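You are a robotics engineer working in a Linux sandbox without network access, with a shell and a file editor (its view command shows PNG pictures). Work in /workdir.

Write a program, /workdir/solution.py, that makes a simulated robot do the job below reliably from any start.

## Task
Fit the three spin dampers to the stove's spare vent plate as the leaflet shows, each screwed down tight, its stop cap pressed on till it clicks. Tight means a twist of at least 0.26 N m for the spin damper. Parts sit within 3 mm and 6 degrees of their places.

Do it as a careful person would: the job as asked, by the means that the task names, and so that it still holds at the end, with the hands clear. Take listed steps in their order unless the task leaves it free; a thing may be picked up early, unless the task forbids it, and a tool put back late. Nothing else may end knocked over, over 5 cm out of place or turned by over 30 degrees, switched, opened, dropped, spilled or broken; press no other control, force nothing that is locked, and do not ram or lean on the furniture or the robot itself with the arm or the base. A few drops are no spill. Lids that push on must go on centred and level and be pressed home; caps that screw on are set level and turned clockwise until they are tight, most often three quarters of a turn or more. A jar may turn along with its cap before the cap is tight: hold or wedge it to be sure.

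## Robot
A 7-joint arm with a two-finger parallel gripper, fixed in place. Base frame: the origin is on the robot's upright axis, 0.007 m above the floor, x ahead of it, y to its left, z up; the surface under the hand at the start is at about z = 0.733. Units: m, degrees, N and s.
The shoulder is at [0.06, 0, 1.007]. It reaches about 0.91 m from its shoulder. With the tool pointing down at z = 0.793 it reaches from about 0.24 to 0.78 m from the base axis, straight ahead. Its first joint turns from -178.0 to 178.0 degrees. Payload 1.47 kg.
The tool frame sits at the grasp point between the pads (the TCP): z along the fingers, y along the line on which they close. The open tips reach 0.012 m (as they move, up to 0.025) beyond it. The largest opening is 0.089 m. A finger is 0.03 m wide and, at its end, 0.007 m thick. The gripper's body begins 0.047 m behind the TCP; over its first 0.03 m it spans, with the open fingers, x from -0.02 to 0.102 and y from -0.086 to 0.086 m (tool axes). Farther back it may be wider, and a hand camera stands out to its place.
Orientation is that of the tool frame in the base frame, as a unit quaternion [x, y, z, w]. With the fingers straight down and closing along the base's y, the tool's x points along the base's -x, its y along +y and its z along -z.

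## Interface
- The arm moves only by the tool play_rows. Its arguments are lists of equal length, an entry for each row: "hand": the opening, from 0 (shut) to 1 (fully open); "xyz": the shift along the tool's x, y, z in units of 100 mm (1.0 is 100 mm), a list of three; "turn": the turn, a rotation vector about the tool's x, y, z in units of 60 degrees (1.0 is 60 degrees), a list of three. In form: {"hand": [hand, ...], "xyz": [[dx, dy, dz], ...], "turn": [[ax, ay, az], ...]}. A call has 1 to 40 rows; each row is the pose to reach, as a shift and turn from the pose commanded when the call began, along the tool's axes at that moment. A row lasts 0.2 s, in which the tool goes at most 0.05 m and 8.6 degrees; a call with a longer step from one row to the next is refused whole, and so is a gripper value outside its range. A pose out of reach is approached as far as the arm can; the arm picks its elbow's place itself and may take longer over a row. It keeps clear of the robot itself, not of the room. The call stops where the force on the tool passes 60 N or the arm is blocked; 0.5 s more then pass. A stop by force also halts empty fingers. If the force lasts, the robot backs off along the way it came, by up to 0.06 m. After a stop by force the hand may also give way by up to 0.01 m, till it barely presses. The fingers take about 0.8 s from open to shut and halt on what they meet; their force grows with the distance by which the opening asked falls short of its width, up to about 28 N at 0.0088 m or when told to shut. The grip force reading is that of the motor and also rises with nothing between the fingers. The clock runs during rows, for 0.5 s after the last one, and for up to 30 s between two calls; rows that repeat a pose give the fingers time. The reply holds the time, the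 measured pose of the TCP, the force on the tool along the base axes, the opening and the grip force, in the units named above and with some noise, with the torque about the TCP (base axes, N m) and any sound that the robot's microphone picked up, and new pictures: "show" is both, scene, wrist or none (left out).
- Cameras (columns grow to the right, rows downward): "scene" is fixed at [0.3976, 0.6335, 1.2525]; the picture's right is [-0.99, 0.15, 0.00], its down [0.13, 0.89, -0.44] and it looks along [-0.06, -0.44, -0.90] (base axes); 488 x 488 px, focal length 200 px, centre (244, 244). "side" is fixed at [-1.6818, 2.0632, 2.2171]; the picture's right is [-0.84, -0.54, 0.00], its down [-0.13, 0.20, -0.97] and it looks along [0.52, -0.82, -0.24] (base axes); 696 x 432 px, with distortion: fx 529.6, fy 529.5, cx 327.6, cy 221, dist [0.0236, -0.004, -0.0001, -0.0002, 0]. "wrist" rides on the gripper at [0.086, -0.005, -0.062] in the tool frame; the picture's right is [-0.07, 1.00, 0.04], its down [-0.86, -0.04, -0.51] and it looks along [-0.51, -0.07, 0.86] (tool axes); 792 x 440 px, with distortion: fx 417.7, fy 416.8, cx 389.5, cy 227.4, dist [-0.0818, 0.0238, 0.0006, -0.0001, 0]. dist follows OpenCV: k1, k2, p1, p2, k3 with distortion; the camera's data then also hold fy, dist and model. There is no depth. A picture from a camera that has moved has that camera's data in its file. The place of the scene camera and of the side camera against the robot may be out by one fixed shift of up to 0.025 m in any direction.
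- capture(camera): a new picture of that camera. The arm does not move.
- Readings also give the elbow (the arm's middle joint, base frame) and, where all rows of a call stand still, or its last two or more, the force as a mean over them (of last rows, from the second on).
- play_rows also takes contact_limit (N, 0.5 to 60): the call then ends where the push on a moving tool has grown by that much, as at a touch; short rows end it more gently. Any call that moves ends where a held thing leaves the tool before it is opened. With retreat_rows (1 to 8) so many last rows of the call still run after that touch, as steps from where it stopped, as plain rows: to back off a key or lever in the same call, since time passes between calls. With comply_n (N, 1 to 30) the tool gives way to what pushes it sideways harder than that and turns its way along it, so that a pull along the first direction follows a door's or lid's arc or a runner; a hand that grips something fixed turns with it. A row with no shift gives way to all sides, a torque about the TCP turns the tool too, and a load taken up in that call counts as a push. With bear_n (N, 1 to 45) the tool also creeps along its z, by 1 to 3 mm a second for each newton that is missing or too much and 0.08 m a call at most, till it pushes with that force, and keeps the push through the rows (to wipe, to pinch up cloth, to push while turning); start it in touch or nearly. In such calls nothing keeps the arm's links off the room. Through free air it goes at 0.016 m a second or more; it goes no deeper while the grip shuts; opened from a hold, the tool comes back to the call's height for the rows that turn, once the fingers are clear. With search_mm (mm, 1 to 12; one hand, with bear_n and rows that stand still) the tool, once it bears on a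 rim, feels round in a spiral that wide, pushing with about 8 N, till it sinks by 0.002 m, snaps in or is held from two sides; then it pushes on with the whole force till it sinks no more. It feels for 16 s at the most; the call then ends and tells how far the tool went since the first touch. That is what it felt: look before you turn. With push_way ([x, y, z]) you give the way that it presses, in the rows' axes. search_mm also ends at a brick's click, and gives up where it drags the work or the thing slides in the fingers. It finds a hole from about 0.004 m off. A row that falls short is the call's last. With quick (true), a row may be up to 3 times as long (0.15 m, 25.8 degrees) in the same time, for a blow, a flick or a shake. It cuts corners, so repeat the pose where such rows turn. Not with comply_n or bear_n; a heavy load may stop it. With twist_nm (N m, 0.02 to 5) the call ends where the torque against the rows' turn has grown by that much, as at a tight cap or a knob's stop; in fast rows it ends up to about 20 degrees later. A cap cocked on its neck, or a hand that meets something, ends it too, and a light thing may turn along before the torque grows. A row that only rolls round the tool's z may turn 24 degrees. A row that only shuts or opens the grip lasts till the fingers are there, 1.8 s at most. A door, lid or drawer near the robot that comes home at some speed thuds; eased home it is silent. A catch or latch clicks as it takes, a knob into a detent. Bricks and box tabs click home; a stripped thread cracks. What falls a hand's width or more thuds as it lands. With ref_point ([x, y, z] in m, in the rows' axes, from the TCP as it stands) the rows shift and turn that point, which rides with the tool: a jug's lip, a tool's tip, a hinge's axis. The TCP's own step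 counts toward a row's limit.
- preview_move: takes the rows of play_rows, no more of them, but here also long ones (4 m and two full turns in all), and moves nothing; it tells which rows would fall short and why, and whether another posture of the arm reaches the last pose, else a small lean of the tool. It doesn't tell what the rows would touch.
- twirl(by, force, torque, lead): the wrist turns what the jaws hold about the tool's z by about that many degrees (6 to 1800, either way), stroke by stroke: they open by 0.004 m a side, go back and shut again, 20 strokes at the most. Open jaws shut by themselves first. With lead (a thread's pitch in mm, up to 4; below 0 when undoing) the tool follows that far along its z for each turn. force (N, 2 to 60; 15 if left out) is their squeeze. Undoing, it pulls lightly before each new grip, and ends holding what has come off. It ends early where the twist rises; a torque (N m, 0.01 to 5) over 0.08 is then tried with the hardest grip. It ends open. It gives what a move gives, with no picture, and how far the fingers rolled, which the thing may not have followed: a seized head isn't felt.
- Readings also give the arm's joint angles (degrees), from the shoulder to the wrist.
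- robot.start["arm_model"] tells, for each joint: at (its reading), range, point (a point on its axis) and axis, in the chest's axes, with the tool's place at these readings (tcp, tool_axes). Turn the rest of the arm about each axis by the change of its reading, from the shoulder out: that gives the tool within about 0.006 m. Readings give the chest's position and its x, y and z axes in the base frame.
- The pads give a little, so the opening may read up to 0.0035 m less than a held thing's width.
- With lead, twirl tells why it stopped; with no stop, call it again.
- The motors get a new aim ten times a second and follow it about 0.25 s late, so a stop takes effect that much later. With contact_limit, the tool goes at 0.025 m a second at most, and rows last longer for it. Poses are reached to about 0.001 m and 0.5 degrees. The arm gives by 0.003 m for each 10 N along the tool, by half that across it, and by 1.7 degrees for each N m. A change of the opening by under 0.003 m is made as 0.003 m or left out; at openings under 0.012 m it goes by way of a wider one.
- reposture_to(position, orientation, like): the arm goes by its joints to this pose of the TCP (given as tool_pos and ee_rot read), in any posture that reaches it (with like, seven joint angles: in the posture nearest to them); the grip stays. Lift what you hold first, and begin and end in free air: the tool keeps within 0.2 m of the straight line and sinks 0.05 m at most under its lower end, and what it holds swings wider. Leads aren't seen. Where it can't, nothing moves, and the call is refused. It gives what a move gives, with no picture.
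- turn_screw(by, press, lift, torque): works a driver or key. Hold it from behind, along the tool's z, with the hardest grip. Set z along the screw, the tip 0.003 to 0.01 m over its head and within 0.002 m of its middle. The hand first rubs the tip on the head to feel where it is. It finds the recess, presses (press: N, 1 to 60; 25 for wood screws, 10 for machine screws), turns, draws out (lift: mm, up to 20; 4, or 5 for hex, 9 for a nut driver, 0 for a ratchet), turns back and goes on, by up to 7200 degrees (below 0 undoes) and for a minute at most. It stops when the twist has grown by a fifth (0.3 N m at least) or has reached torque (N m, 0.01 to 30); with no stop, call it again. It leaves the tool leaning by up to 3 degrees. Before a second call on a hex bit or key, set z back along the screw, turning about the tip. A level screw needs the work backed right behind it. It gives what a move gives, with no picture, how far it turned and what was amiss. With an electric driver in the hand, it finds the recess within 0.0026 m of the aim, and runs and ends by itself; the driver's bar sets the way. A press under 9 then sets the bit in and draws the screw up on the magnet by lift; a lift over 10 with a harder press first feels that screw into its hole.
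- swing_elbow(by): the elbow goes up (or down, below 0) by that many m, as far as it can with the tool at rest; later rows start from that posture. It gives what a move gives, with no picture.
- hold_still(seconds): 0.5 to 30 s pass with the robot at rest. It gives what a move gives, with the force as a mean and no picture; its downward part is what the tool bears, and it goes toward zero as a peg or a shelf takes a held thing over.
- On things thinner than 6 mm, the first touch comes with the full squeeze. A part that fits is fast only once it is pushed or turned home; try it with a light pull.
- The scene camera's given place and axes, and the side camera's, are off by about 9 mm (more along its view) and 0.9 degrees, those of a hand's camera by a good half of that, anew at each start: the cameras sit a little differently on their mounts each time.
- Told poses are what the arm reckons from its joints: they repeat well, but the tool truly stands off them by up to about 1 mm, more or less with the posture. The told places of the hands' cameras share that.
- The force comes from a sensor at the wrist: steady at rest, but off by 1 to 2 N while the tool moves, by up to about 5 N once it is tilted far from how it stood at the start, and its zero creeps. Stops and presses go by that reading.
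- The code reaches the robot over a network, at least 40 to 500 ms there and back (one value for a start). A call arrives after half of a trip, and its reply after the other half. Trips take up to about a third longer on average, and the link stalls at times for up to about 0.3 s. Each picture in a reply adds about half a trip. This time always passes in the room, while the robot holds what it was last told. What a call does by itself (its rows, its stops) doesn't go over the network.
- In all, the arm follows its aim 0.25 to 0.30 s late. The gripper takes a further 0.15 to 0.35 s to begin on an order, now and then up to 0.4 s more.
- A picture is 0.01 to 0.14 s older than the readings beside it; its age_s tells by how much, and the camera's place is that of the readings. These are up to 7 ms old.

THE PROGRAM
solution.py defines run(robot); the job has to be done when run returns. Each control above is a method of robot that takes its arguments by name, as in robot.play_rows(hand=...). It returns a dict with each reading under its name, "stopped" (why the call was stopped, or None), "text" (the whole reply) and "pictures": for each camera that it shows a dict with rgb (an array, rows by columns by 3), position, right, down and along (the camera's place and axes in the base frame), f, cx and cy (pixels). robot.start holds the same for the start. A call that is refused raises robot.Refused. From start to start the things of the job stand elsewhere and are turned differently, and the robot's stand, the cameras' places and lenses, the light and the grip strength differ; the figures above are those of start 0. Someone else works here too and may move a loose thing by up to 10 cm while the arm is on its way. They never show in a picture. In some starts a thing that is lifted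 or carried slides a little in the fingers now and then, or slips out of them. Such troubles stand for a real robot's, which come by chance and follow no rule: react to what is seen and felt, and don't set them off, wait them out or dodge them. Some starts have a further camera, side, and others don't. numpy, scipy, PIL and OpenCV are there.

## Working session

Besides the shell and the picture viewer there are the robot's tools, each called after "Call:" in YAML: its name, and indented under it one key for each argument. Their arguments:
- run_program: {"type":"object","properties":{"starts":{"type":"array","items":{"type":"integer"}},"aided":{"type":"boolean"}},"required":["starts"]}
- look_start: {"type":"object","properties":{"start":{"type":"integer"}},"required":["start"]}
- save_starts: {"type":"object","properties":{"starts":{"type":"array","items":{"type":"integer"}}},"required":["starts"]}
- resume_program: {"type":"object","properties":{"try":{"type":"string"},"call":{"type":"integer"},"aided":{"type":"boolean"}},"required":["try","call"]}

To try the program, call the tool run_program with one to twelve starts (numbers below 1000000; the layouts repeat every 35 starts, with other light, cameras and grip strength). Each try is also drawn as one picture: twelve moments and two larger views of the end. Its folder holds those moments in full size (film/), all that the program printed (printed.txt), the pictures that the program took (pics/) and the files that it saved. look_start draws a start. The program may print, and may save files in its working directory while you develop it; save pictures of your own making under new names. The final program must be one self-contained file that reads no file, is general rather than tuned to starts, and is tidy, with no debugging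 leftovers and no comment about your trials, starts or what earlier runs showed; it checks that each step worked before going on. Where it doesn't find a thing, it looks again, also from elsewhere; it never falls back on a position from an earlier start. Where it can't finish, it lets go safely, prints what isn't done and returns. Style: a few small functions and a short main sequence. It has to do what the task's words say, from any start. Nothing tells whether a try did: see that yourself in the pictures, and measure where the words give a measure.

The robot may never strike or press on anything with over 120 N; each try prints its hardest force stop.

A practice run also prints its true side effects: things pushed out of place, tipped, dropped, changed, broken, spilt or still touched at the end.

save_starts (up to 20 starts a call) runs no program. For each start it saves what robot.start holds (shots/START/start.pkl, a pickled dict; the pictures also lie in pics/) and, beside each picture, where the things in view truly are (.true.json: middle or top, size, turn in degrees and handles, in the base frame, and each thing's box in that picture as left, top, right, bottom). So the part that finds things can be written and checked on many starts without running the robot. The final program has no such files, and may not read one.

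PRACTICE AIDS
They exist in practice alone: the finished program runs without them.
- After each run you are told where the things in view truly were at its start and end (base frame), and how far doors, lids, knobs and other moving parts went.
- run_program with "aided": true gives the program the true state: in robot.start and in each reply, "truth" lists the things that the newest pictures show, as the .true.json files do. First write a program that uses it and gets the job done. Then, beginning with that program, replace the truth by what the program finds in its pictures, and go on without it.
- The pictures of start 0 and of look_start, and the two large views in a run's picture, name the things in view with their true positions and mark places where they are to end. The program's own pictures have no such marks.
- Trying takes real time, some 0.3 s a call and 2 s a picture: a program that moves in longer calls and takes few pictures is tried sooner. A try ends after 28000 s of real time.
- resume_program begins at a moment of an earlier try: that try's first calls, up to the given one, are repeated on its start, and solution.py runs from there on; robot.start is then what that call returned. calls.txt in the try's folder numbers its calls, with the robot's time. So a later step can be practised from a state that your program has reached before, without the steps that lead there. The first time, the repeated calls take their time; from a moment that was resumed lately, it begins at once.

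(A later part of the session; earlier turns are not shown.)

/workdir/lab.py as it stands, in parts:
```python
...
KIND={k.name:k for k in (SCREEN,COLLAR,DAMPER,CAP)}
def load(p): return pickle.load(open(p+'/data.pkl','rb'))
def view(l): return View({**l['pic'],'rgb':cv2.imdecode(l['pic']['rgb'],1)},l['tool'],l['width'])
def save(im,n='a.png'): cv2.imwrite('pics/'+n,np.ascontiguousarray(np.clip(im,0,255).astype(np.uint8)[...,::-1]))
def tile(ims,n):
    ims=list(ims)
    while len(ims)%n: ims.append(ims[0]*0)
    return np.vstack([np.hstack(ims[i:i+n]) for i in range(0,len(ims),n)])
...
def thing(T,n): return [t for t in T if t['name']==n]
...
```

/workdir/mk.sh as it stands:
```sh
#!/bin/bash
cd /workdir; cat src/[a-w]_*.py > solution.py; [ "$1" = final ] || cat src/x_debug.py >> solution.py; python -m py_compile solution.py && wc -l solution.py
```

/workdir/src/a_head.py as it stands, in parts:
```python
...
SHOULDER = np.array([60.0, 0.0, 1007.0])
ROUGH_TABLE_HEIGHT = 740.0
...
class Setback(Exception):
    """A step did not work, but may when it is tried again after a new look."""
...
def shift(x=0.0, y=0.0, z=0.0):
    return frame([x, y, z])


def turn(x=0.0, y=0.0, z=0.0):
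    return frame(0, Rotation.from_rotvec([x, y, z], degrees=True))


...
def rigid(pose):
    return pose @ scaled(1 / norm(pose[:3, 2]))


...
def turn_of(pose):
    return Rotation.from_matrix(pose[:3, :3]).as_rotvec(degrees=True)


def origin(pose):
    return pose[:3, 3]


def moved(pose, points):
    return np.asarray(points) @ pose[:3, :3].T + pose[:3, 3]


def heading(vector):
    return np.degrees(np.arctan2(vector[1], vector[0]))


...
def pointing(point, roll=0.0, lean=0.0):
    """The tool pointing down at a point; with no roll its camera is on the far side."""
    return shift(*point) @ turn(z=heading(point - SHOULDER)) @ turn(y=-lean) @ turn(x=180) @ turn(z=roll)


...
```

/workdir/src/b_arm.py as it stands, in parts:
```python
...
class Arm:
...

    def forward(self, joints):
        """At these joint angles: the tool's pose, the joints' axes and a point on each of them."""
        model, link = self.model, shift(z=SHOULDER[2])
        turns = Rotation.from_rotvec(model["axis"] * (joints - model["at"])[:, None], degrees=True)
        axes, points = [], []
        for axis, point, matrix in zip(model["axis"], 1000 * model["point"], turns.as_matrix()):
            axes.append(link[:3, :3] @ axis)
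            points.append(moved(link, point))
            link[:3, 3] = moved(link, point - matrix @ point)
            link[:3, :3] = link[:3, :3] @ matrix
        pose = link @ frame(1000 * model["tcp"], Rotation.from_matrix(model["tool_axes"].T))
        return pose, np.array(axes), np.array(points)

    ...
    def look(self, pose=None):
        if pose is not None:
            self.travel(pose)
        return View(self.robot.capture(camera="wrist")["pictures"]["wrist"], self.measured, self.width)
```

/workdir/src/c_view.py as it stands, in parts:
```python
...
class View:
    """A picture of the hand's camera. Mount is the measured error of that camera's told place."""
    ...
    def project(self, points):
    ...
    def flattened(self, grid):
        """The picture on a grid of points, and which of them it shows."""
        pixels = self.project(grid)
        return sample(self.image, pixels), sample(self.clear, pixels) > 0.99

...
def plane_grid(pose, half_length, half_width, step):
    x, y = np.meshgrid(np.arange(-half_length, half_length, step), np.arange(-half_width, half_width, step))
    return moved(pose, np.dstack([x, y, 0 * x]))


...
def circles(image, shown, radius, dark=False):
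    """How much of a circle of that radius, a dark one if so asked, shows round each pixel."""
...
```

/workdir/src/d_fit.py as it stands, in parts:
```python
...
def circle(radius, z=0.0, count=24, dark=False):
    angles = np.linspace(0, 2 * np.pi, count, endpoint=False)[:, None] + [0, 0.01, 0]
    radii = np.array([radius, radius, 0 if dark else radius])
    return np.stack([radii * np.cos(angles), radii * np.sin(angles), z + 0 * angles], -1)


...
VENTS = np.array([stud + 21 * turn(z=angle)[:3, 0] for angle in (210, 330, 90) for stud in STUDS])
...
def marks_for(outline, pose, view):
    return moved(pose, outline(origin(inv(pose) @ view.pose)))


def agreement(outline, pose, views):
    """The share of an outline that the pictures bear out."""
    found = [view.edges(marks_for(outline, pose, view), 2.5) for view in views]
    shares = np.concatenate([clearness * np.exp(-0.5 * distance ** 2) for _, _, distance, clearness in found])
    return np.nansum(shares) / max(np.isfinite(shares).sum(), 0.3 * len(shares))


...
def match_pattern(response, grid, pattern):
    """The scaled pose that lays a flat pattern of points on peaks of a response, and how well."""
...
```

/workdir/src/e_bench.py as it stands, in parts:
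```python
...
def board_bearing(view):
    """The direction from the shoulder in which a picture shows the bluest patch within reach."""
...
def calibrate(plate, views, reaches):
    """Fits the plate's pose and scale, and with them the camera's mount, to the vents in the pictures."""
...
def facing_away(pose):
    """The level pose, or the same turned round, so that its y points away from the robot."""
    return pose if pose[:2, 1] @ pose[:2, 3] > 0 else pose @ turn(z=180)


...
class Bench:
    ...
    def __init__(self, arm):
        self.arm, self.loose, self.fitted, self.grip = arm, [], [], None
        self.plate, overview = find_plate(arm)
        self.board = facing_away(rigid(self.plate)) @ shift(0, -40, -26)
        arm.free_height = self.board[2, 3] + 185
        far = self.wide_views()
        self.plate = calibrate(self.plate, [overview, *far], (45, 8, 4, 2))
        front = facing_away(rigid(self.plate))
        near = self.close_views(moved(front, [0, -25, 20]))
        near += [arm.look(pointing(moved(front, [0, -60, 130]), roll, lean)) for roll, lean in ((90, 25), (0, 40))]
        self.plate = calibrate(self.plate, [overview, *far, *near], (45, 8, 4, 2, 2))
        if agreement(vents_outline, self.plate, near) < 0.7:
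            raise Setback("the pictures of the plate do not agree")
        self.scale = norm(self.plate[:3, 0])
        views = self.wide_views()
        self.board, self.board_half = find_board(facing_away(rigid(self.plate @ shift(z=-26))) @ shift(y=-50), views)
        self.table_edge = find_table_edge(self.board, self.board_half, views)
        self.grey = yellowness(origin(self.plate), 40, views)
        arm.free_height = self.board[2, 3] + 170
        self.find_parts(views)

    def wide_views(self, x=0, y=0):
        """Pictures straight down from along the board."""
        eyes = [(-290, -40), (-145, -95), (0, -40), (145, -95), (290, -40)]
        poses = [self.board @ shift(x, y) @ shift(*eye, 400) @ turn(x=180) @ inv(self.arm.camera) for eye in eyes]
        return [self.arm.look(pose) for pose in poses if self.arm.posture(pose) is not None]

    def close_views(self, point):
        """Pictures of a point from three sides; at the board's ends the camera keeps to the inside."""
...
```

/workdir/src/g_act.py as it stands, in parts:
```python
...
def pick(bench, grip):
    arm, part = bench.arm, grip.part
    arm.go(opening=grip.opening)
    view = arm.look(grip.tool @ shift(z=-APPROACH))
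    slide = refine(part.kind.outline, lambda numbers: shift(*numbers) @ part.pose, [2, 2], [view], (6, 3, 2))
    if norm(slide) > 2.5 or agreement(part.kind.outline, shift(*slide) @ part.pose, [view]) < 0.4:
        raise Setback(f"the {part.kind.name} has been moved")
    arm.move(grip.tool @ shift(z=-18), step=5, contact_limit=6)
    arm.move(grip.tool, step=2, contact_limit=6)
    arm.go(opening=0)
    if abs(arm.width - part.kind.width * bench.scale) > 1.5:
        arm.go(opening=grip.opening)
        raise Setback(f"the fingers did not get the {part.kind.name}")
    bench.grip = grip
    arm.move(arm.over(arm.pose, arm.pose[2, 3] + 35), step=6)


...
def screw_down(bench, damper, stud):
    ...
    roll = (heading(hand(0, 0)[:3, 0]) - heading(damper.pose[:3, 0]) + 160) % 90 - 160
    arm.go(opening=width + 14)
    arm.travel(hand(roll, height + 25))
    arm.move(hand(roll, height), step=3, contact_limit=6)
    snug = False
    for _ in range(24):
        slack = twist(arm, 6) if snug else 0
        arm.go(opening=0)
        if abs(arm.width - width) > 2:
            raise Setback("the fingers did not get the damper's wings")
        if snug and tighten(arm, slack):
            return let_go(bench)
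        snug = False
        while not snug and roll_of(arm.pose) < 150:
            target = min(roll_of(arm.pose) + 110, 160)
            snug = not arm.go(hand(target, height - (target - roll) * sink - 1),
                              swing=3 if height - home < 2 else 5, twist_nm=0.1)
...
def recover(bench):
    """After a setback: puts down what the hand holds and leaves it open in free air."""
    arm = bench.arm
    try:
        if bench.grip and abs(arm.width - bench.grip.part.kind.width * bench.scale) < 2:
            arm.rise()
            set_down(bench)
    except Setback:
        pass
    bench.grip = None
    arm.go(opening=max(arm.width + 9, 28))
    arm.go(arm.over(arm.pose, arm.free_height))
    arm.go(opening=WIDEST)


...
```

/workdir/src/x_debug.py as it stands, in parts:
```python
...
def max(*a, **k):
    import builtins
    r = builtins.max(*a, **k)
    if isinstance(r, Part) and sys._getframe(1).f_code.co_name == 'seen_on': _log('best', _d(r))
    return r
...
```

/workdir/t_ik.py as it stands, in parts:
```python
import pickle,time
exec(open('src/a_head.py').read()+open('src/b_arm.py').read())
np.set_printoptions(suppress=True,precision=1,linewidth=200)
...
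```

```bash
cd /workdir && cat > /tmp/a.py <<'E'
exec(open('lab.py').read())
D=load('runs/015_start26'); View.mount=D['mount']
L=[l for l in D['log'] if 'thread_on' in l['tag']]
ims=[]
for l in [L[0],L[3],L[6],L[2]]:
    v=view(l); im=v.image.copy()
    for u in v.project(marks_for(plate_outline,l['plate'],v)[:,0]): cv2.circle(im,tuple(map(int,u)),1,(255,0,0),-1)
    k=KIND[l['held'][0]]
    for u in v.project(marks_for(k.outline,l['tool']@l['held'][1],v)[:,0]): cv2.circle(im,tuple(map(int,u)),1,(0,255,0),-1)
    ims.append(im)
save(tile(ims,2))
D=load('runs/015_start2')
save(cv2.resize(tile([view(l).image for l in D['log']],3),None,fx=.6,fy=.6,interpolation=cv2.INTER_AREA),'b.png')
E
python /tmp/a.py
```

```text
(no output)
```

View /workdir/pics/a.png

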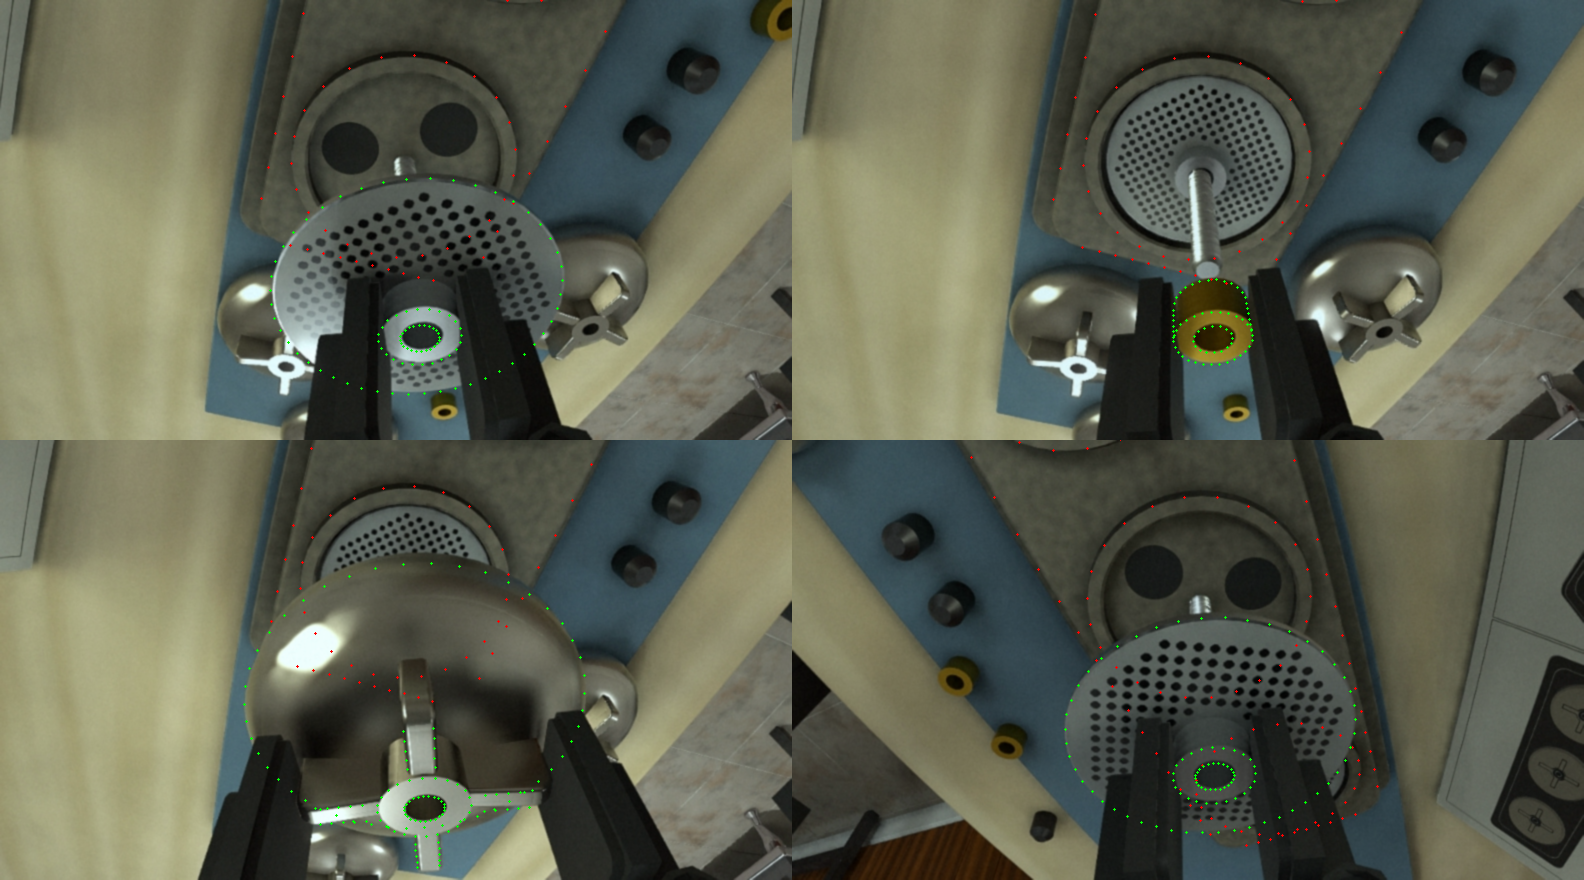

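View /workdir/pics/b.png

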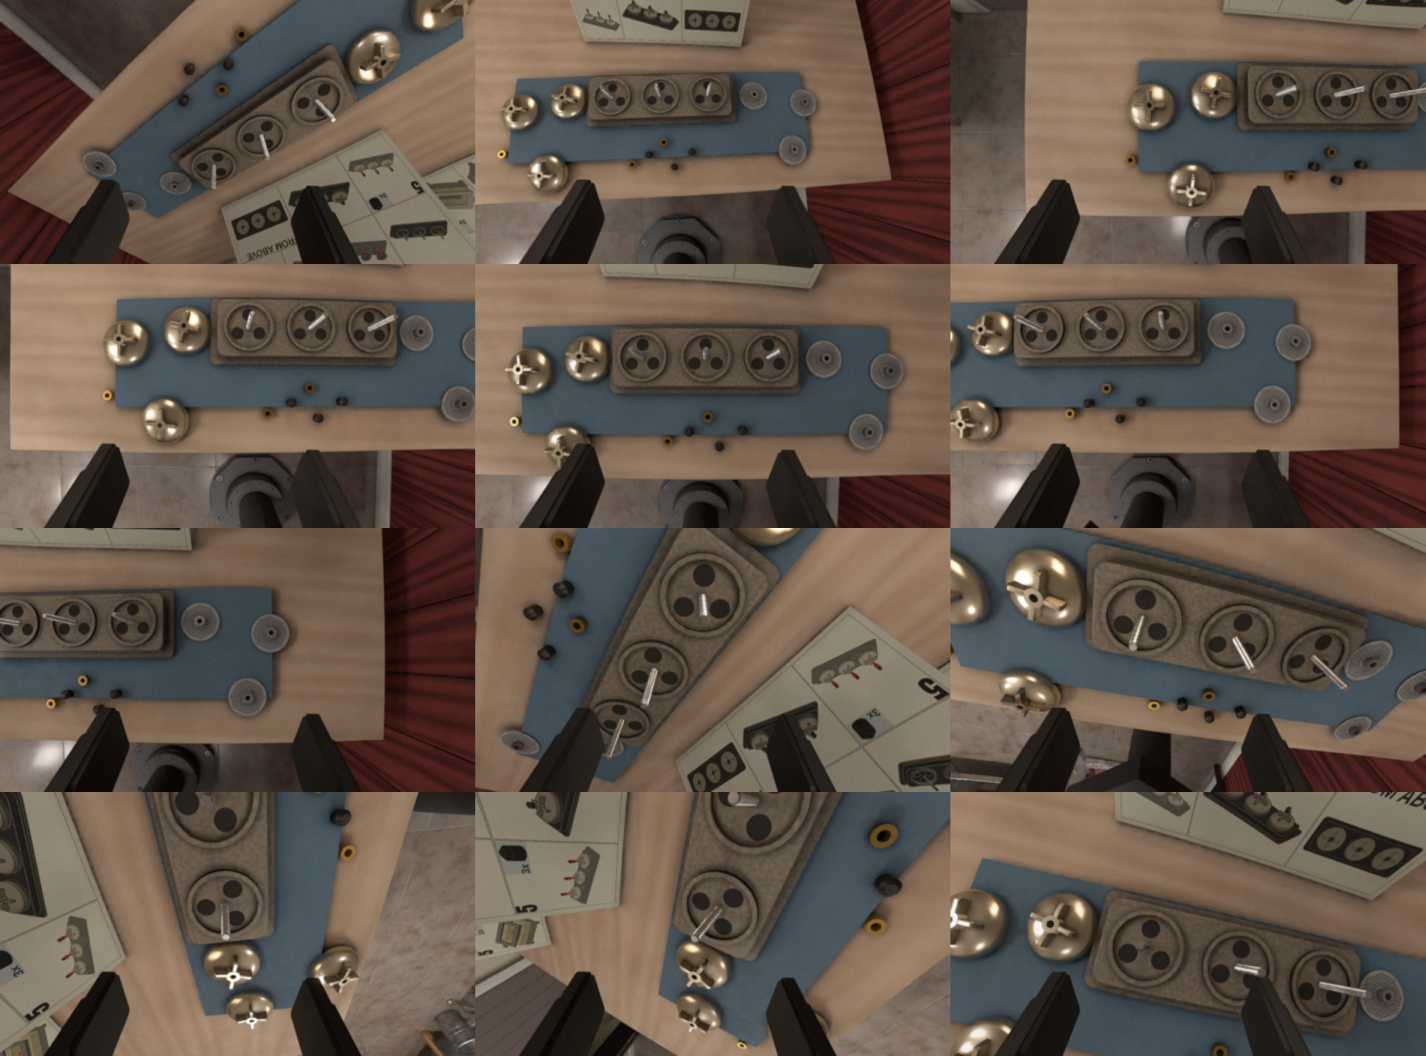

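```bash
cd /workdir && cat > /tmp/a.py <<'E'
exec(open('lab.py').read())
D=load('runs/015_start2')
for l in D['log']: print(l['n'],l['tag'],[(t['centre'],t['yaw']) for t in thing(l['truth'],'vent plate')], l['pic'].get('age_s'))
print(origin(D['mount']),turn_of(D['mount']))
E
python /tmp/a.py
```

```text
1 ['run', '__init__', 'find_plate'] [([0.516, 0.44, 0.796], -48.0)] 0.035
3 ['run', '__init__', 'find_plate'] [([0.516, 0.44, 0.796], -48.0)] 0.038
5 ['run', '__init__', 'wide_views'] [([0.516, 0.44, 0.796], -48.0)] 0.037
7 ['run', '__init__', 'wide_views'] [([0.516, 0.44, 0.796], -48.0)] 0.045
9 ['run', '__init__', 'wide_views'] [([0.516, 0.44, 0.796], -48.0)] 0.049
11 ['run', '__init__', 'wide_views'] [([0.516, 0.44, 0.796], -48.0)] 0.047
13 ['run', '__init__', 'wide_views'] [([0.516, 0.44, 0.796], -48.0)] 0.034
16 ['run', '__init__', 'close_views'] [([0.516, 0.44, 0.796], -48.0)] 0.033
18 ['run', '__init__', 'close_views'] [([0.516, 0.44, 0.796], -48.0)] 0.045
20 ['run', '__init__', 'close_views'] [([0.516, 0.44, 0.796], -48.0)] 0.047
24 ['run', 'run', '__init__'] [([0.516, 0.44, 0.796], -48.0)] 0.028
26 ['run', 'run', '__init__'] [([0.516, 0.44, 0.796], -48.0)] 0.051
[-83.9 -52.2  -6.4] [-1.   0.4 -0.2]
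```

```bash
cd /workdir && cat > /tmp/a.py <<'E'
exec(open('lab.py').read())
D=load('runs/015_start2'); V=[view(l) for l in D['log']]
bearing=board_bearing(V[0]); facing = shift(*SHOULDER[:2], ROUGH_TABLE_HEIGHT) @ turn(z=bearing)
grid = plane_grid(facing @ shift(600, 0, 37), 260, 500, 1.5)
plate, strength = match_pattern(circles(*V[1].flattened(grid), 7, dark=True), grid, VENTS)
def rep(t): print(t,origin(plate),round(heading(plate[:3,0]),1),round(norm(plate[:3,0]),3),origin(View.mount),turn_of(View.mount),[round(agreement(vents_outline,plate,[v]),2) for v in V[1:]])
rep('m')
plate=calibrate(plate,[V[1]],(4,2)); rep('o')
for r in (45,8,4,2): plate=calibrate(plate,V[1:7],(r,)); rep(r)
for r in (45,8,4,2): plate=calibrate(plate,V[1:],(r,)); rep(r)
E
python /tmp/a.py | sed 's/np.float64//g'
```

```text
m [508.7 447.7 777. ] -48.7 1.089 [0. 0. 0.] [0. 0. 0.] [(0.78), (0.24), (0.25), (0.31), (0.7), (0.47), (0.16), (0.23), (0.18), (0.17), (0.21)]
o [517.5 452.5 779.1] -48.3 1.089 [-0.   0.2  0. ] [ 1.2  0.1 -0. ] [(0.88), (0.32), (0.24), (0.34), (0.67), (0.34), (0.19), (0.17), (0.17), (0.21), (0.2)]
45 [512.  450.6 782.9] -48.1 1.077 [-4.7 -2.6 -1. ] [ 0.5  0.3 -0.3] [(0.85), (0.86), (0.83), (0.89), (0.9), (0.88), (0.15), (0.57), (0.13), (0.12), (0.2)]
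8 [509.9 450.6 779.6] -48.2 1.074 [-7.4 -3.5  2.7] [ 0.1  0.5 -0.2] [(0.88), (0.94), (0.9), (0.91), (0.93), (0.95), (0.22), (0.33), (0.11), (0.14), (0.24)]
4 [508.7 452.3 779.7] -48.2 1.074 [-9.7 -3.6  2.6] [ 0.2  0.5 -0.2] [(0.88), (0.94), (0.9), (0.9), (0.93), (0.95), (0.23), (0.28), (0.11), (0.16), (0.21)]
2 [508.  453.4 779.9] -48.2 1.073 [-10.9  -3.9   2.4] [ 0.2  0.5 -0.2] [(0.88), (0.94), (0.91), (0.9), (0.93), (0.95), (0.21), (0.25), (0.09), (0.15), (0.2)]
45 [512.3 444.8 783.4] -48.5 1.05 [ 0.4  3.9 -0.2] [ 1.1  0.4 -0.4] [(0.44), (0.42), (0.4), (0.43), (0.45), (0.5), (0.21), (0.41), (0.18), (0.17), (0.23)]
8 [515.6 441.2 778.2] -48.2 1.072 [ 3.1 -1.9  4.1] [ 0.1  0.5 -0.2] [(0.88), (0.95), (0.9), (0.87), (0.93), (0.94), (0.64), (0.89), (0.68), (0.63), (0.89)]
4 [516.1 440.6 778. ] -48.2 1.073 [ 3.7 -2.   4.3] [ 0.1  0.5 -0.2] [(0.87), (0.95), (0.9), (0.88), (0.93), (0.95), (0.96), (0.9), (0.91), (0.94), (0.92)]
2 [516.1 440.6 777.9] -48.2 1.073 [ 3.8 -2.   4.4] [ 0.1  0.5 -0.2] [(0.87), (0.95), (0.9), (0.87), (0.93), (0.95), (0.96), (0.9), (0.91), (0.94), (0.93)]
```

```bash
cd /workdir && python - <<'E'
import re
def sub(f,a,b):
    s=open(f).read(); assert s.count(a)==1,(f,a,s.count(a)); open(f,'w').write(s.replace(a,b))
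sub('src/e_bench.py','''        far = self.wide_views()
        self.plate = calibrate(self.plate, [overview, *far], (45, 8, 4, 2))
        front = facing_away(rigid(self.plate))
        near = self.close_views(moved(front, [0, -25, 20]))
        near += [arm.look(pointing(moved(front, [0, -60, 130]), roll, lean)) for roll, lean in ((90, 25), (0, 40))]
        self.plate = calibrate(self.plate, [overview, *far, *near], (45, 8, 4, 2, 2))
        if agreement(vents_outline, self.plate, near) < 0.7:
            raise Setback("the pictures of the plate do not agree")
        self.scale = norm(self.plate[:3, 0])
        views = self.wide_views()
''','''        far = [overview, *self.close_views(moved(self.board, [0, 0, 190]))]
        self.plate = calibrate(self.plate, far, (45, 8, 4, 2))
        front = facing_away(rigid(self.plate))
        near = self.close_views(moved(front, [0, -25, 20]))
        near += [arm.look(pointing(moved(front, [0, -60, 130]), roll, lean)) for roll, lean in ((90, 25), (0, 40))]
        views = self.wide_views()
        self.plate = calibrate(self.plate, far + near + views, (30, 8, 4, 2, 2))
        if min(agreement(vents_outline, self.plate, group) for group in (far, near, views)) < 0.7:
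            raise Setback("the pictures of the plate do not agree")
        self.scale = norm(self.plate[:3, 0])
''')
sub('src/d_fit.py','max(np.isfinite(shares).sum(), 0.3 * len(shares))','max(np.isfinite(shares).sum(), 20)')
sub('src/b_arm.py','''    def forward(self, joints):''','''    def holds(self, width):
        """Whether the fingers have shut on a thing this wide; their pads give a little."""
        return -3.7 < self.width - width < 1.5

    def forward(self, joints):''')
sub('src/g_act.py','if abs(arm.width - part.kind.width * bench.scale) > 1.5:','if not arm.holds(part.kind.width * bench.scale):')
sub('src/g_act.py','if abs(arm.width - width) > 2:','if not arm.holds(width):')
sub('src/g_act.py','abs(arm.width - bench.grip.part.kind.width * bench.scale) < 2:','arm.holds(bench.grip.part.kind.width * bench.scale):')
E
cat > ed.py <<'E'
def sub(f,a,b):
    import glob
    f=glob.glob('/workdir/src/'+f+'_*.py')[0] if len(f)==1 else f
    s=open(f).read(); assert s.count(a)==1,(f,a,s.count(a)); open(f,'w').write(s.replace(a,b))
E
./mk.sh
```

```text
1196 solution.py
```

Call:
run_program:
  starts: [26,2]
  aided: true

```text
start 26: the program ran to its end; ended at 2368 s after 1102 calls; force stops 0; side effects: none; picture: runs/016_start26/film.png
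truly, at the start (base frame, m): vent plate middle [0.624, -0.077, 0.788], turned -95.0 degrees; spark screen middle [0.516, -0.399, 0.748], turned -14.0 degrees; brass collar middle [0.556, 0.225, 0.747], turned 138.0 degrees; spark screen middle [0.619, -0.313, 0.748], turned 96.0 degrees; brass collar middle [0.491, -0.063, 0.747], turned 124.0 degrees; spark screen middle [0.628, -0.408, 0.748], turned 134.0 degrees; brass collar middle [0.484, -0.112, 0.747], turned 117.0 degrees; spin damper middle [0.516, 0.103, 0.76], turned 75.0 degrees; stop cap middle [0.524, 0.005, 0.751], turned 80.0 degrees; spin damper middle [0.669, 0.165, 0.76], turned 91.0 degrees; stop cap middle [0.519, -0.03, 0.751], turned -149.0 degrees; spin damper middle [0.623, 0.281, 0.76], turned -81.0 degrees; stop cap middle [0.439, -0.194, 0.739], turned 90.0 degrees; damper parts board middle [0.587, -0.073, 0.736], turned -95.0 degrees
truly, at the end (base frame, m): vent plate middle [0.624, -0.077, 0.788], turned -96.0 degrees; spark screen middle [0.613, -0.19, 0.776], turned 77.0 degrees; spark screen middle [0.624, -0.077, 0.776], turned -117.0 degrees; spin damper middle [0.624, -0.077, 0.795], turned 142.0 degrees; spin damper middle [0.635, 0.036, 0.795], turned -86.0 degrees; stop cap middle [0.624, -0.077, 0.834], turned -130.0 degrees; spin damper middle [0.613, -0.19, 0.795], turned -48.0 degrees; stop cap middle [0.635, 0.036, 0.834], turned 43.0 degrees; damper parts board middle [0.587, -0.073, 0.736], turned -95.0 degrees; damper leaflet middle [0.857, -0.149, 0.863], turned -108.0 degrees
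truly, parts that move: brown mailer front wall turns from 90 (shut) to 0 (open) degrees: 0 at the start, 0 to 0 on the way, 0 at the end; brown mailer left front ear turns from 90 (shut) to 0 (open) degrees: -0 at the start, -0 to -0 on the way, -0 at the end; brown mailer right inner wall turns from 90 (shut) to 0 (open) degrees: 0 at the start, 0 to 0 on the way, 0 at the end; brown mailer right outer wall turns from 90 (shut) to 0 (open) degrees: -0 at the start, -0 to -0 on the way, -0 at the end; brown mailer left inner wall turns from 90 (shut) to 0 (open) degrees: 0 at the start, 0 to 0 on the way, 0 at the end; brown mailer left outer wall turns from 90 (shut) to 0 (open) degrees: -0 at the start, -0 to -0 on the way, -0 at the end; brown mailer back wall turns from 90 (shut) to 0 (open) degrees: -0 at the start, -0 to -0 on the way, -0 at the end; brown mailer lid turns from 90 (shut) to 0 (open) degrees: -0 at the start, -0 to -0 on the way, -0 at the end
fitted 12 ['the plate has been moved', 'the plate has been moved', 'the plate has been moved', 'the plate has been moved']

start 2: the program ran to its end; ended at 1835 s after 935 calls; force stops 0; side effects: none; picture: runs/016_start2/film.png
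truly, at the start (base frame, m): vent plate middle [0.516, 0.44, 0.796], turned -48.0 degrees; spark screen middle [0.626, 0.107, 0.756], turned 106.0 degrees; spark screen middle [0.673, 0.269, 0.756], turned -110.0 degrees; brass collar middle [0.35, 0.39, 0.744], turned -10.0 degrees; spark screen middle [0.746, 0.155, 0.756], turned 15.0 degrees; brass collar middle [0.438, 0.364, 0.755], turned 57.0 degrees; spin damper middle [0.207, 0.527, 0.763], turned 36.0 degrees; stop cap middle [0.394, 0.372, 0.759], turned -173.0 degrees; spin damper middle [0.366, 0.611, 0.767], turned 118.0 degrees; stop cap middle [0.462, 0.299, 0.759], turned 45.0 degrees; spin damper middle [0.271, 0.684, 0.767], turned 132.0 degrees; stop cap middle [0.409, 0.309, 0.747], turned 62.0 degrees; damper parts board middle [0.488, 0.415, 0.744], turned -48.0 degrees; damper leaflet middle [0.714, 0.604, 0.871], turned -51.0 degrees
truly, at the end (base frame, m): vent plate middle [0.517, 0.441, 0.796], turned -49.0 degrees; spark screen middle [0.516, 0.441, 0.783], turned -149.0 degrees; spark screen middle [0.591, 0.357, 0.783], turned -23.0 degrees; spark screen middle [0.442, 0.526, 0.783], turned -13.0 degrees; spin damper middle [0.517, 0.441, 0.803], turned -90.0 degrees; stop cap middle [0.442, 0.525, 0.842], turned 122.0 degrees; spin damper middle [0.442, 0.525, 0.803], turned -140.0 degrees; spin damper middle [0.591, 0.356, 0.803], turned -10.0 degrees; stop cap middle [0.517, 0.441, 0.842], turned 147.0 degrees; damper parts board middle [0.489, 0.416, 0.744], turned -48.0 degrees; damper leaflet middle [0.714, 0.604, 0.871], turned -51.0 degrees
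truly, parts that move: brown mailer front wall turns from 90 (shut) to 0 (open) degrees: 0 at the start, 0 to 0 on the way, 0 at the end; brown mailer right front ear turns from 90 (shut) to 0 (open) degrees: -0 at the start, -0 to -0 on the way, -0 at the end; brown mailer right inner wall turns from 90 (shut) to 0 (open) degrees: 0 at the start, 0 to 0 on the way, 0 at the end; brown mailer right outer wall turns from 90 (shut) to 0 (open) degrees: -0 at the start, -0 to -0 on the way, -0 at the end
fitted 12 ['the spark screen has been moved']
```

```bash
cd /workdir && L=runs/016_start2/log.txt; n=$(grep -n ">screw_down" $L | head -1 | cut -d: -f1); sed -n "$((n-22)),$((n+105))p" $L | cut -c1-175 | sed 's/  */ /g; s/~ play//'
```

```text
 273 458 >thread_on 0
 274 459  [365.2 610.8 920.3] j7 36 F [-0.1 -0.1 -3.4] Tz 0.0 w 58.0
 275 461 ~ repo [441.4 524. 921. ] j7 75 F [-0.1 0. -3. ] Tz 0.01 w 58.0
 276 462  [440.8 524.1 901. ] j7 75 F [ 0.2 -0.3 -3.2] Tz 0.01 w 58.0
 277 462 <refine [-0.1 -0.2 -0.1]
 277 462 <agreement 0.858
 277 462 <follow_plate 0.342
 278 468  {'contact_limit': 4} [441.1 524.1 864.3] j7 75 F [ 0.1 -0.2 -3.1] Tz 0.01 w 58.0
 279 469  {'contact_limit': 4} [441. 524. 843.1] j7 75 F [ 0.3 -0.2 -2.9] Tz 0.01 w 58.0
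 280 471  {'contact_limit': 4} [441. 524.4 838. ] j7 75 F [ 0.1 -0.1 -2.8] Tz 0.01 w 58.0
 281 472  [441.1 524.5 838.2] j7 75 F [ 0.2 -0.1 -0.5] Tz 0.01 w 67.6
 282 474  [440.7 524. 868. ] j7 75 F [ 0.2 -0.1 -0.6] Tz 0.0 w 67.6
 282 474 >seen_on spin damper 0
 283 475  [441.2 524.4 919.9] j7 75 F [ 0.2 -0.2 -0.8] Tz 0.01 w 67.6
 284 479 ~ repo [441.1 523.9 928.4] j7 -110 F [-0.1 -0.4 -0.5] Tz 0.01 w 67.6
 286 482 ~ repo [441.1 524.4 927.6] j7 0 F [-0.2 -0.2 -0.3] Tz 0.01 w 67.6
 288 485 ~ repo [440.8 524.5 927.5] j7 109 F [ 0. -0.5 -0.3] Tz 0.01 w 67.6
 289 485 <refine [0.1 0.1 0. ]
 289 485 <agreement 0.677
 289 485 <follow_plate 0.193
 289 485 best damper@[441.2 524.5 811.1] t1 q0.54 err[0.2 0.5 0.1] tt0
 289 485 <seen_on damper@[441.2 524.5 811.1] t1 q0.54 err[0.2 0.5 0.1] tt0
 289 485 >screw_down damper@[441.2 524.5 811.1] t1 q0.54 err[0.2 0.5 0.1] tt0 0
 290 489  [440.8 524.5 927.7] j7 109 F [ 0.1 -0.3 -0.2] Tz 0.0 w 71.6
 291 494 ~ repo [441.2 523.9 920.3] j7 -104 F [ 0.2 -0.2 -0.3] Tz 0.01 w 71.6
 292 495  [441.2 524.4 862.8] j7 -104 F [ 0.3 -0.2 -0.6] Tz 0.01 w 71.6
 293 498  {'contact_limit': 6} [440.9 524.7 837.6] j7 -104 F [ 0. -0.1 -0.2] Tz 0.02 w 71.6
 294 500  [440.8 524.5 838. ] j7 -104 F [ 0. -0.1 -0.3] Tz 0.03 w 58.0
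 295 505  {'twist_nm': 0.1} [441. 524.5 837.6] j7 -2 F [-0.5 -0.7 2.4] Tz -0.01 w 58.0
 296 510  {'twist_nm': 0.1} [441. 524.3 837.2] j7 99 F [-0.2 -0.2 2.7] Tz 0.04 w 58.0
 297 513  {'twist_nm': 0.1} [440.7 524.3 837. ] j7 142 F [-0.5 -0.7 2.3] Tz 0.04 w 58.0
 298 514  [441. 524. 836.] j7 142 F [ 0. -0.3 -0.5] Tz 0.01 w 71.6
 299 518  [441.1 524.5 837.3] j7 16 F [ 0.2 -0.2 -0.2] Tz 0.01 w 71.6
 300 522  [441. 524.6 837.4] j7 -108 F [ 0. -0.4 -0.2] Tz 0.01 w 71.6
 301 524  [441.1 524.4 838. ] j7 -108 F [-0.5 -0.9 2.2] Tz 0.0 w 58.0
 302 529  {'twist_nm': 0.1} [440.9 524.3 837.5] j7 -7 F [-1. -0.8 3.7] Tz 0.04 w 58.0
 303 534  {'twist_nm': 0.1} [441.2 524.4 837. ] j7 95 F [-0.8 -1.3 4.1] Tz 0.03 w 58.0
 304 537  {'twist_nm': 0.1} [441.3 524.4 836.8] j7 141 F [-1.4 -1.6 3.7] Tz 0.01 w 58.0
 305 538  [441.2 524.4 836.8] j7 141 F [ 0.2 -0.5 -0.3] Tz 0.01 w 71.6
 306 542  [441.2 524.4 836. ] j7 17 F [-0.1 -0.2 -0.6] Tz 0.0 w 71.6
 307 546  [440.9 523.9 836.3] j7 -108 F [-0.1 -0.3 -0.6] Tz 0.0 w 71.6
 308 548  [441.1 524.3 836. ] j7 -108 F [ 0.6 0.7 -0.7] Tz 0.0 w 58.0
 309 554  {'twist_nm': 0.1} [441.2 524.4 835.5] j7 -7 F [-0.6 -0.1 1.9] Tz 0.03 w 58.0
 310 559  {'twist_nm': 0.1} [441.2 524.3 835.3] j7 94 F [-0.4 -0.3 2.7] Tz 0.04 w 58.0
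 311 561  {'twist_nm': 0.1} [441.2 524.2 835.1] j7 141 F [0.6 0.4 1.5] Tz -0.02 w 58.0
 312 563  [441.1 524.2 833.9] j7 141 F [ 0.1 -0.4 -0.6] Tz 0.0 w 71.6
 313 567  [441.3 524.6 834.9] j7 16 F [ 0.2 -0.4 -0.5] Tz 0.0 w 71.6
 314 571  [440.8 524.7 835.8] j7 -108 F [ 0.1 -0.2 -0.6] Tz 0.0 w 71.6
 315 573  [441.1 524.3 835.5] j7 -108 F [ 0.8 0.7 -0.6] Tz 0.0 w 58.0
 316 579  {'twist_nm': 0.1} [441.2 524.4 834.9] j7 -7 F [ 0. -0.7 2. ] Tz 0.01 w 58.0
 317 584  {'twist_nm': 0.1} [441.2 524.5 834.5] j7 95 F [-0.1 -0.4 2.5] Tz 0.04 w 58.0
 318 586  {'twist_nm': 0.1} [441.1 524.4 834.4] j7 141 F [-0.4 -0.9 2.3] Tz -0.01 w 58.0
 319 588  [441.2 524.3 833.3] j7 141 F [ 0.2 -0.2 -0.4] Tz 0.01 w 71.6
 320 592  [441.1 524.3 834.1] j7 16 F [-0.2 -0.1 -0.5] Tz 0.01 w 71.6
 321 596  [440.7 524.4 834. ] j7 -109 F [ 0.1 -0.2 -0.9] Tz 0.01 w 71.6
 322 598  [441. 524.3 834. ] j7 -109 F [-0.5 -1.5 0.7] Tz -0.01 w 58.0
 323 604  {'twist_nm': 0.1} [441.3 524.4 833.6] j7 -7 F [-0.2 -0.9 2.5] Tz 0.02 w 58.0
 324 609  {'twist_nm': 0.1} [441.4 524.2 833. ] j7 95 F [ 0. -0.1 2.3] Tz 0.03 w 58.0
 325 612  {'twist_nm': 0.1} [441.3 524.2 832.8] j7 141 F [-0.4 -0.5 2.4] Tz 0.02 w 58.0
 326 613  [441.1 524.2 831.9] j7 141 F [ 0. -0.3 -0.6] Tz 0.0 w 71.6
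 327 617  [441.1 524.7 833.6] j7 16 F [ 0. -0.4 -0.6] Tz 0.0 w 71.6
 328 621  [441. 524.9 833.4] j7 -108 F [ 0.2 -0.3 -0.4] Tz 0.0 w 71.6
 329 623  [440.8 524.7 833.6] j7 -108 F [ 0.1 0. -0.5] Tz -0.01 w 58.0
 330 628  {'twist_nm': 0.1} [441.4 524.9 833.2] j7 -7 F [2.2 2. 1.2] Tz 0.04 w 58.0
 331 634  {'twist_nm': 0.1} [441.3 524.2 832.8] j7 94 F [ 0. -0.4 2.7] Tz 0.03 w 58.0
 332 636  {'twist_nm': 0.1} [441. 524.2 832.6] j7 141 F [-0.7 -0.7 2.6] Tz 0.02 w 58.0
 333 638  [441.1 524.1 831.2] j7 141 F [ 0.1 -0.1 -0.8] Tz 0.0 w 71.6
 334 642  [440.9 524.4 832. ] j7 16 F [ 0. 0. -0.3] Tz 0.0 w 71.6
 335 646  [441.3 524.5 831.8] j7 -108 F [-0.1 -0.4 -0.6] Tz -0.01 w 71.6
 336 647  [441. 524.3 832. ] j7 -108 F [-0.3 -0.9 -0.5] Tz 0.01 w 58.0
 337 653  {'twist_nm': 0.1} [441.4 524.4 831.6] j7 -7 F [ 0. -0.3 2.3] Tz 0.03 w 58.0
 338 658  {'twist_nm': 0.1} [441.4 524.2 831.1] j7 94 F [-0.6 -0.1 2.3] Tz 0.04 w 58.0
 339 661  {'twist_nm': 0.1} [441.2 524.2 830.9] j7 141 F [-0.2 -0.3 2.5] Tz 0.03 w 58.0
 340 662  [441.2 523.9 829.8] j7 141 F [-0.2 -0.1 -0.4] Tz -0.01 w 71.6
 341 666  [441.5 524.5 831. ] j7 16 F [ 0. -0.2 -0.4] Tz -0.01 w 71.6
 342 670  [440.6 524.2 831.2] j7 -108 F [-0.2 0. -0.6] Tz 0.0 w 71.6
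 343 672  [440.8 524.4 831.2] j7 -108 F [-0.4 -0.8 -0.1] Tz -0.01 w 58.0
 344 681  {'twist_nm': 0.1} [441.5 524.6 830.8] j7 -8 F [-0.2 -0.2 2.5] Tz 0.02 w 58.0
 345 689  {'twist_nm': 0.1} [441.3 523.7 830.4] j7 95 F [ 0.4 -1.1 2.7] Tz 0.03 w 58.0
 346 693  {'twist_nm': 0.1} [441. 523.7 830.2] j7 141 F [ 0. -0.6 2.7] Tz 0.02 w 58.0
 347 694  [441.1 523.8 829.2] j7 141 F [ 0.3 -0.3 -0.5] Tz 0.0 w 71.6
 348 698  [440.9 524.7 830.1] j7 16 F [-0.1 -0.3 -0.4] Tz -0.01 w 71.6
 349 702  [440.9 524.3 830.4] j7 -108 F [ 0. -0.4 -0.4] Tz 0.0 w 71.6
 350 704  [440.9 524.3 830.4] j7 -108 F [ 0. -0.2 -0.3] Tz 0.01 w 58.0
 351 712  {'twist_nm': 0.1} [441.4 524.4 830. ] j7 -7 F [-0.1 -0.4 3.1] Tz 0.02 w 58.0
 352 719  {'twist_nm': 0.1} [441.6 524.2 829.8] j7 69 F [0. 0.4 1. ] Tz -0.14 w 58.0 stopped in row 29: the torque grew by the amount asked; the commanded pose is no
 353 720  [441.6 524.2 829.7] j7 69 F [-0.2 -0.4 -0.4] Tz 0.0 w 71.6
 354 723  [441.6 524.4 830.3] j7 -14 F [ 0. -0.7 -0.3] Tz 0.0 w 71.6
 355 726  [441.2 523.9 830. ] j7 -96 F [ 0.1 -0.5 -0.3] Tz 0.01 w 71.6
 361 732 <twist 0.002
 362 735  [441.3 524.2 830.2] j7 -96 F [ 0.1 -0.6 -0.4] Tz 0.01 w 58.0
 362 735 >tighten 0.002
 365 738 <twist 0.007
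 366 739  [441.3 524.2 830.2] j7 -95 F [ 1. 0.8 -0.4] Tz 0.15 w 58.0
 369 742 <twist 0.117
 370 743  [441.3 524.3 830.2] j7 -94 F [-0.8 -1.6 0.7] Tz 0.14 w 58.0
 373 746 <twist 0.117
 374 747  [441.3 524.3 830.2] j7 -92 F [-0.7 -1.5 0.8] Tz 0.18 w 58.0
 377 750 <twist 0.140
 378 751  [441.3 524.3 830.2] j7 -91 F [ 0.3 -0.4 -0.5] Tz 0.19 w 58.0
 381 754 <twist 0.157
 382 755  [441.3 524.3 830.2] j7 -89 F [ 0.7 0.4 -0.3] Tz 0.22 w 58.0
 385 758 <twist 0.173
 386 759  [441.3 524.3 830.2] j7 -88 F [-0.8 -1.7 0.5] Tz 0.22 w 58.0
 389 762 <twist 0.203
 390 763  [441.3 524.3 830.2] j7 -87 F [ 0.6 0.5 -0.3] Tz 0.25 w 58.0
 393 766 <twist 0.230
 394 767  [441.3 524.3 830.2] j7 -86 F [ 0.4 0. -0.4] Tz 0.24 w 58.0
 397 770 <twist 0.210
 398 771  [441.3 524.3 830.2] j7 -84 F [ 0.6 0.1 -0.3] Tz 0.27 w 58.0
 401 774 <twist 0.237
 402 775  [441.3 524.4 830.2] j7 -84 F [ 0.6 0.4 -0.4] Tz 0.28 w 58.0
 405 778 <twist 0.243
 406 779  [441.3 524.4 830.2] j7 -83 F [-0.2 -1.3 -0.3] Tz 0.26 w 58.0
 409 782 <twist 0.247
 410 783  [441.4 524.4 830.1] j7 -83 F [ 0.1 -0.7 0.3] Tz 0.28 w 58.0
 413 787 <twist 0.247
 414 787  [441.4 524.4 830.1] j7 -82 F [ 0.7 0.2 -0.6] Tz 0.3 w 58.0
 417 791 <twist 0.260
 418 791  [441.4 524.4 830.1] j7 -81 F [-0.3 -1.2 0.4] Tz 0.3 w 58.0
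 421 795 <twist 0.273
 422 795  [441.4 524.4 830.1] j7 -81 F [-0.7 -1.6 0.4] Tz 0.31 w 58.0
 425 799 <twist 0.243
 426 800  [441.4 524.4 830.1] j7 -80 F [-0.4 -1.6 0.6] Tz 0.3 w 58.0
 429 803 <twist 0.283
 430 804  [441.4 524.5 830.1] j7 -80 F [ 0.8 0.3 -0.3] Tz 0.3 w 58.0
 433 807 <twist 0.287
 434 808  [441.4 524.5 830.1] j7 -79 F [-0.6 -1.6 0.4] Tz 0.3 w 58.0
```

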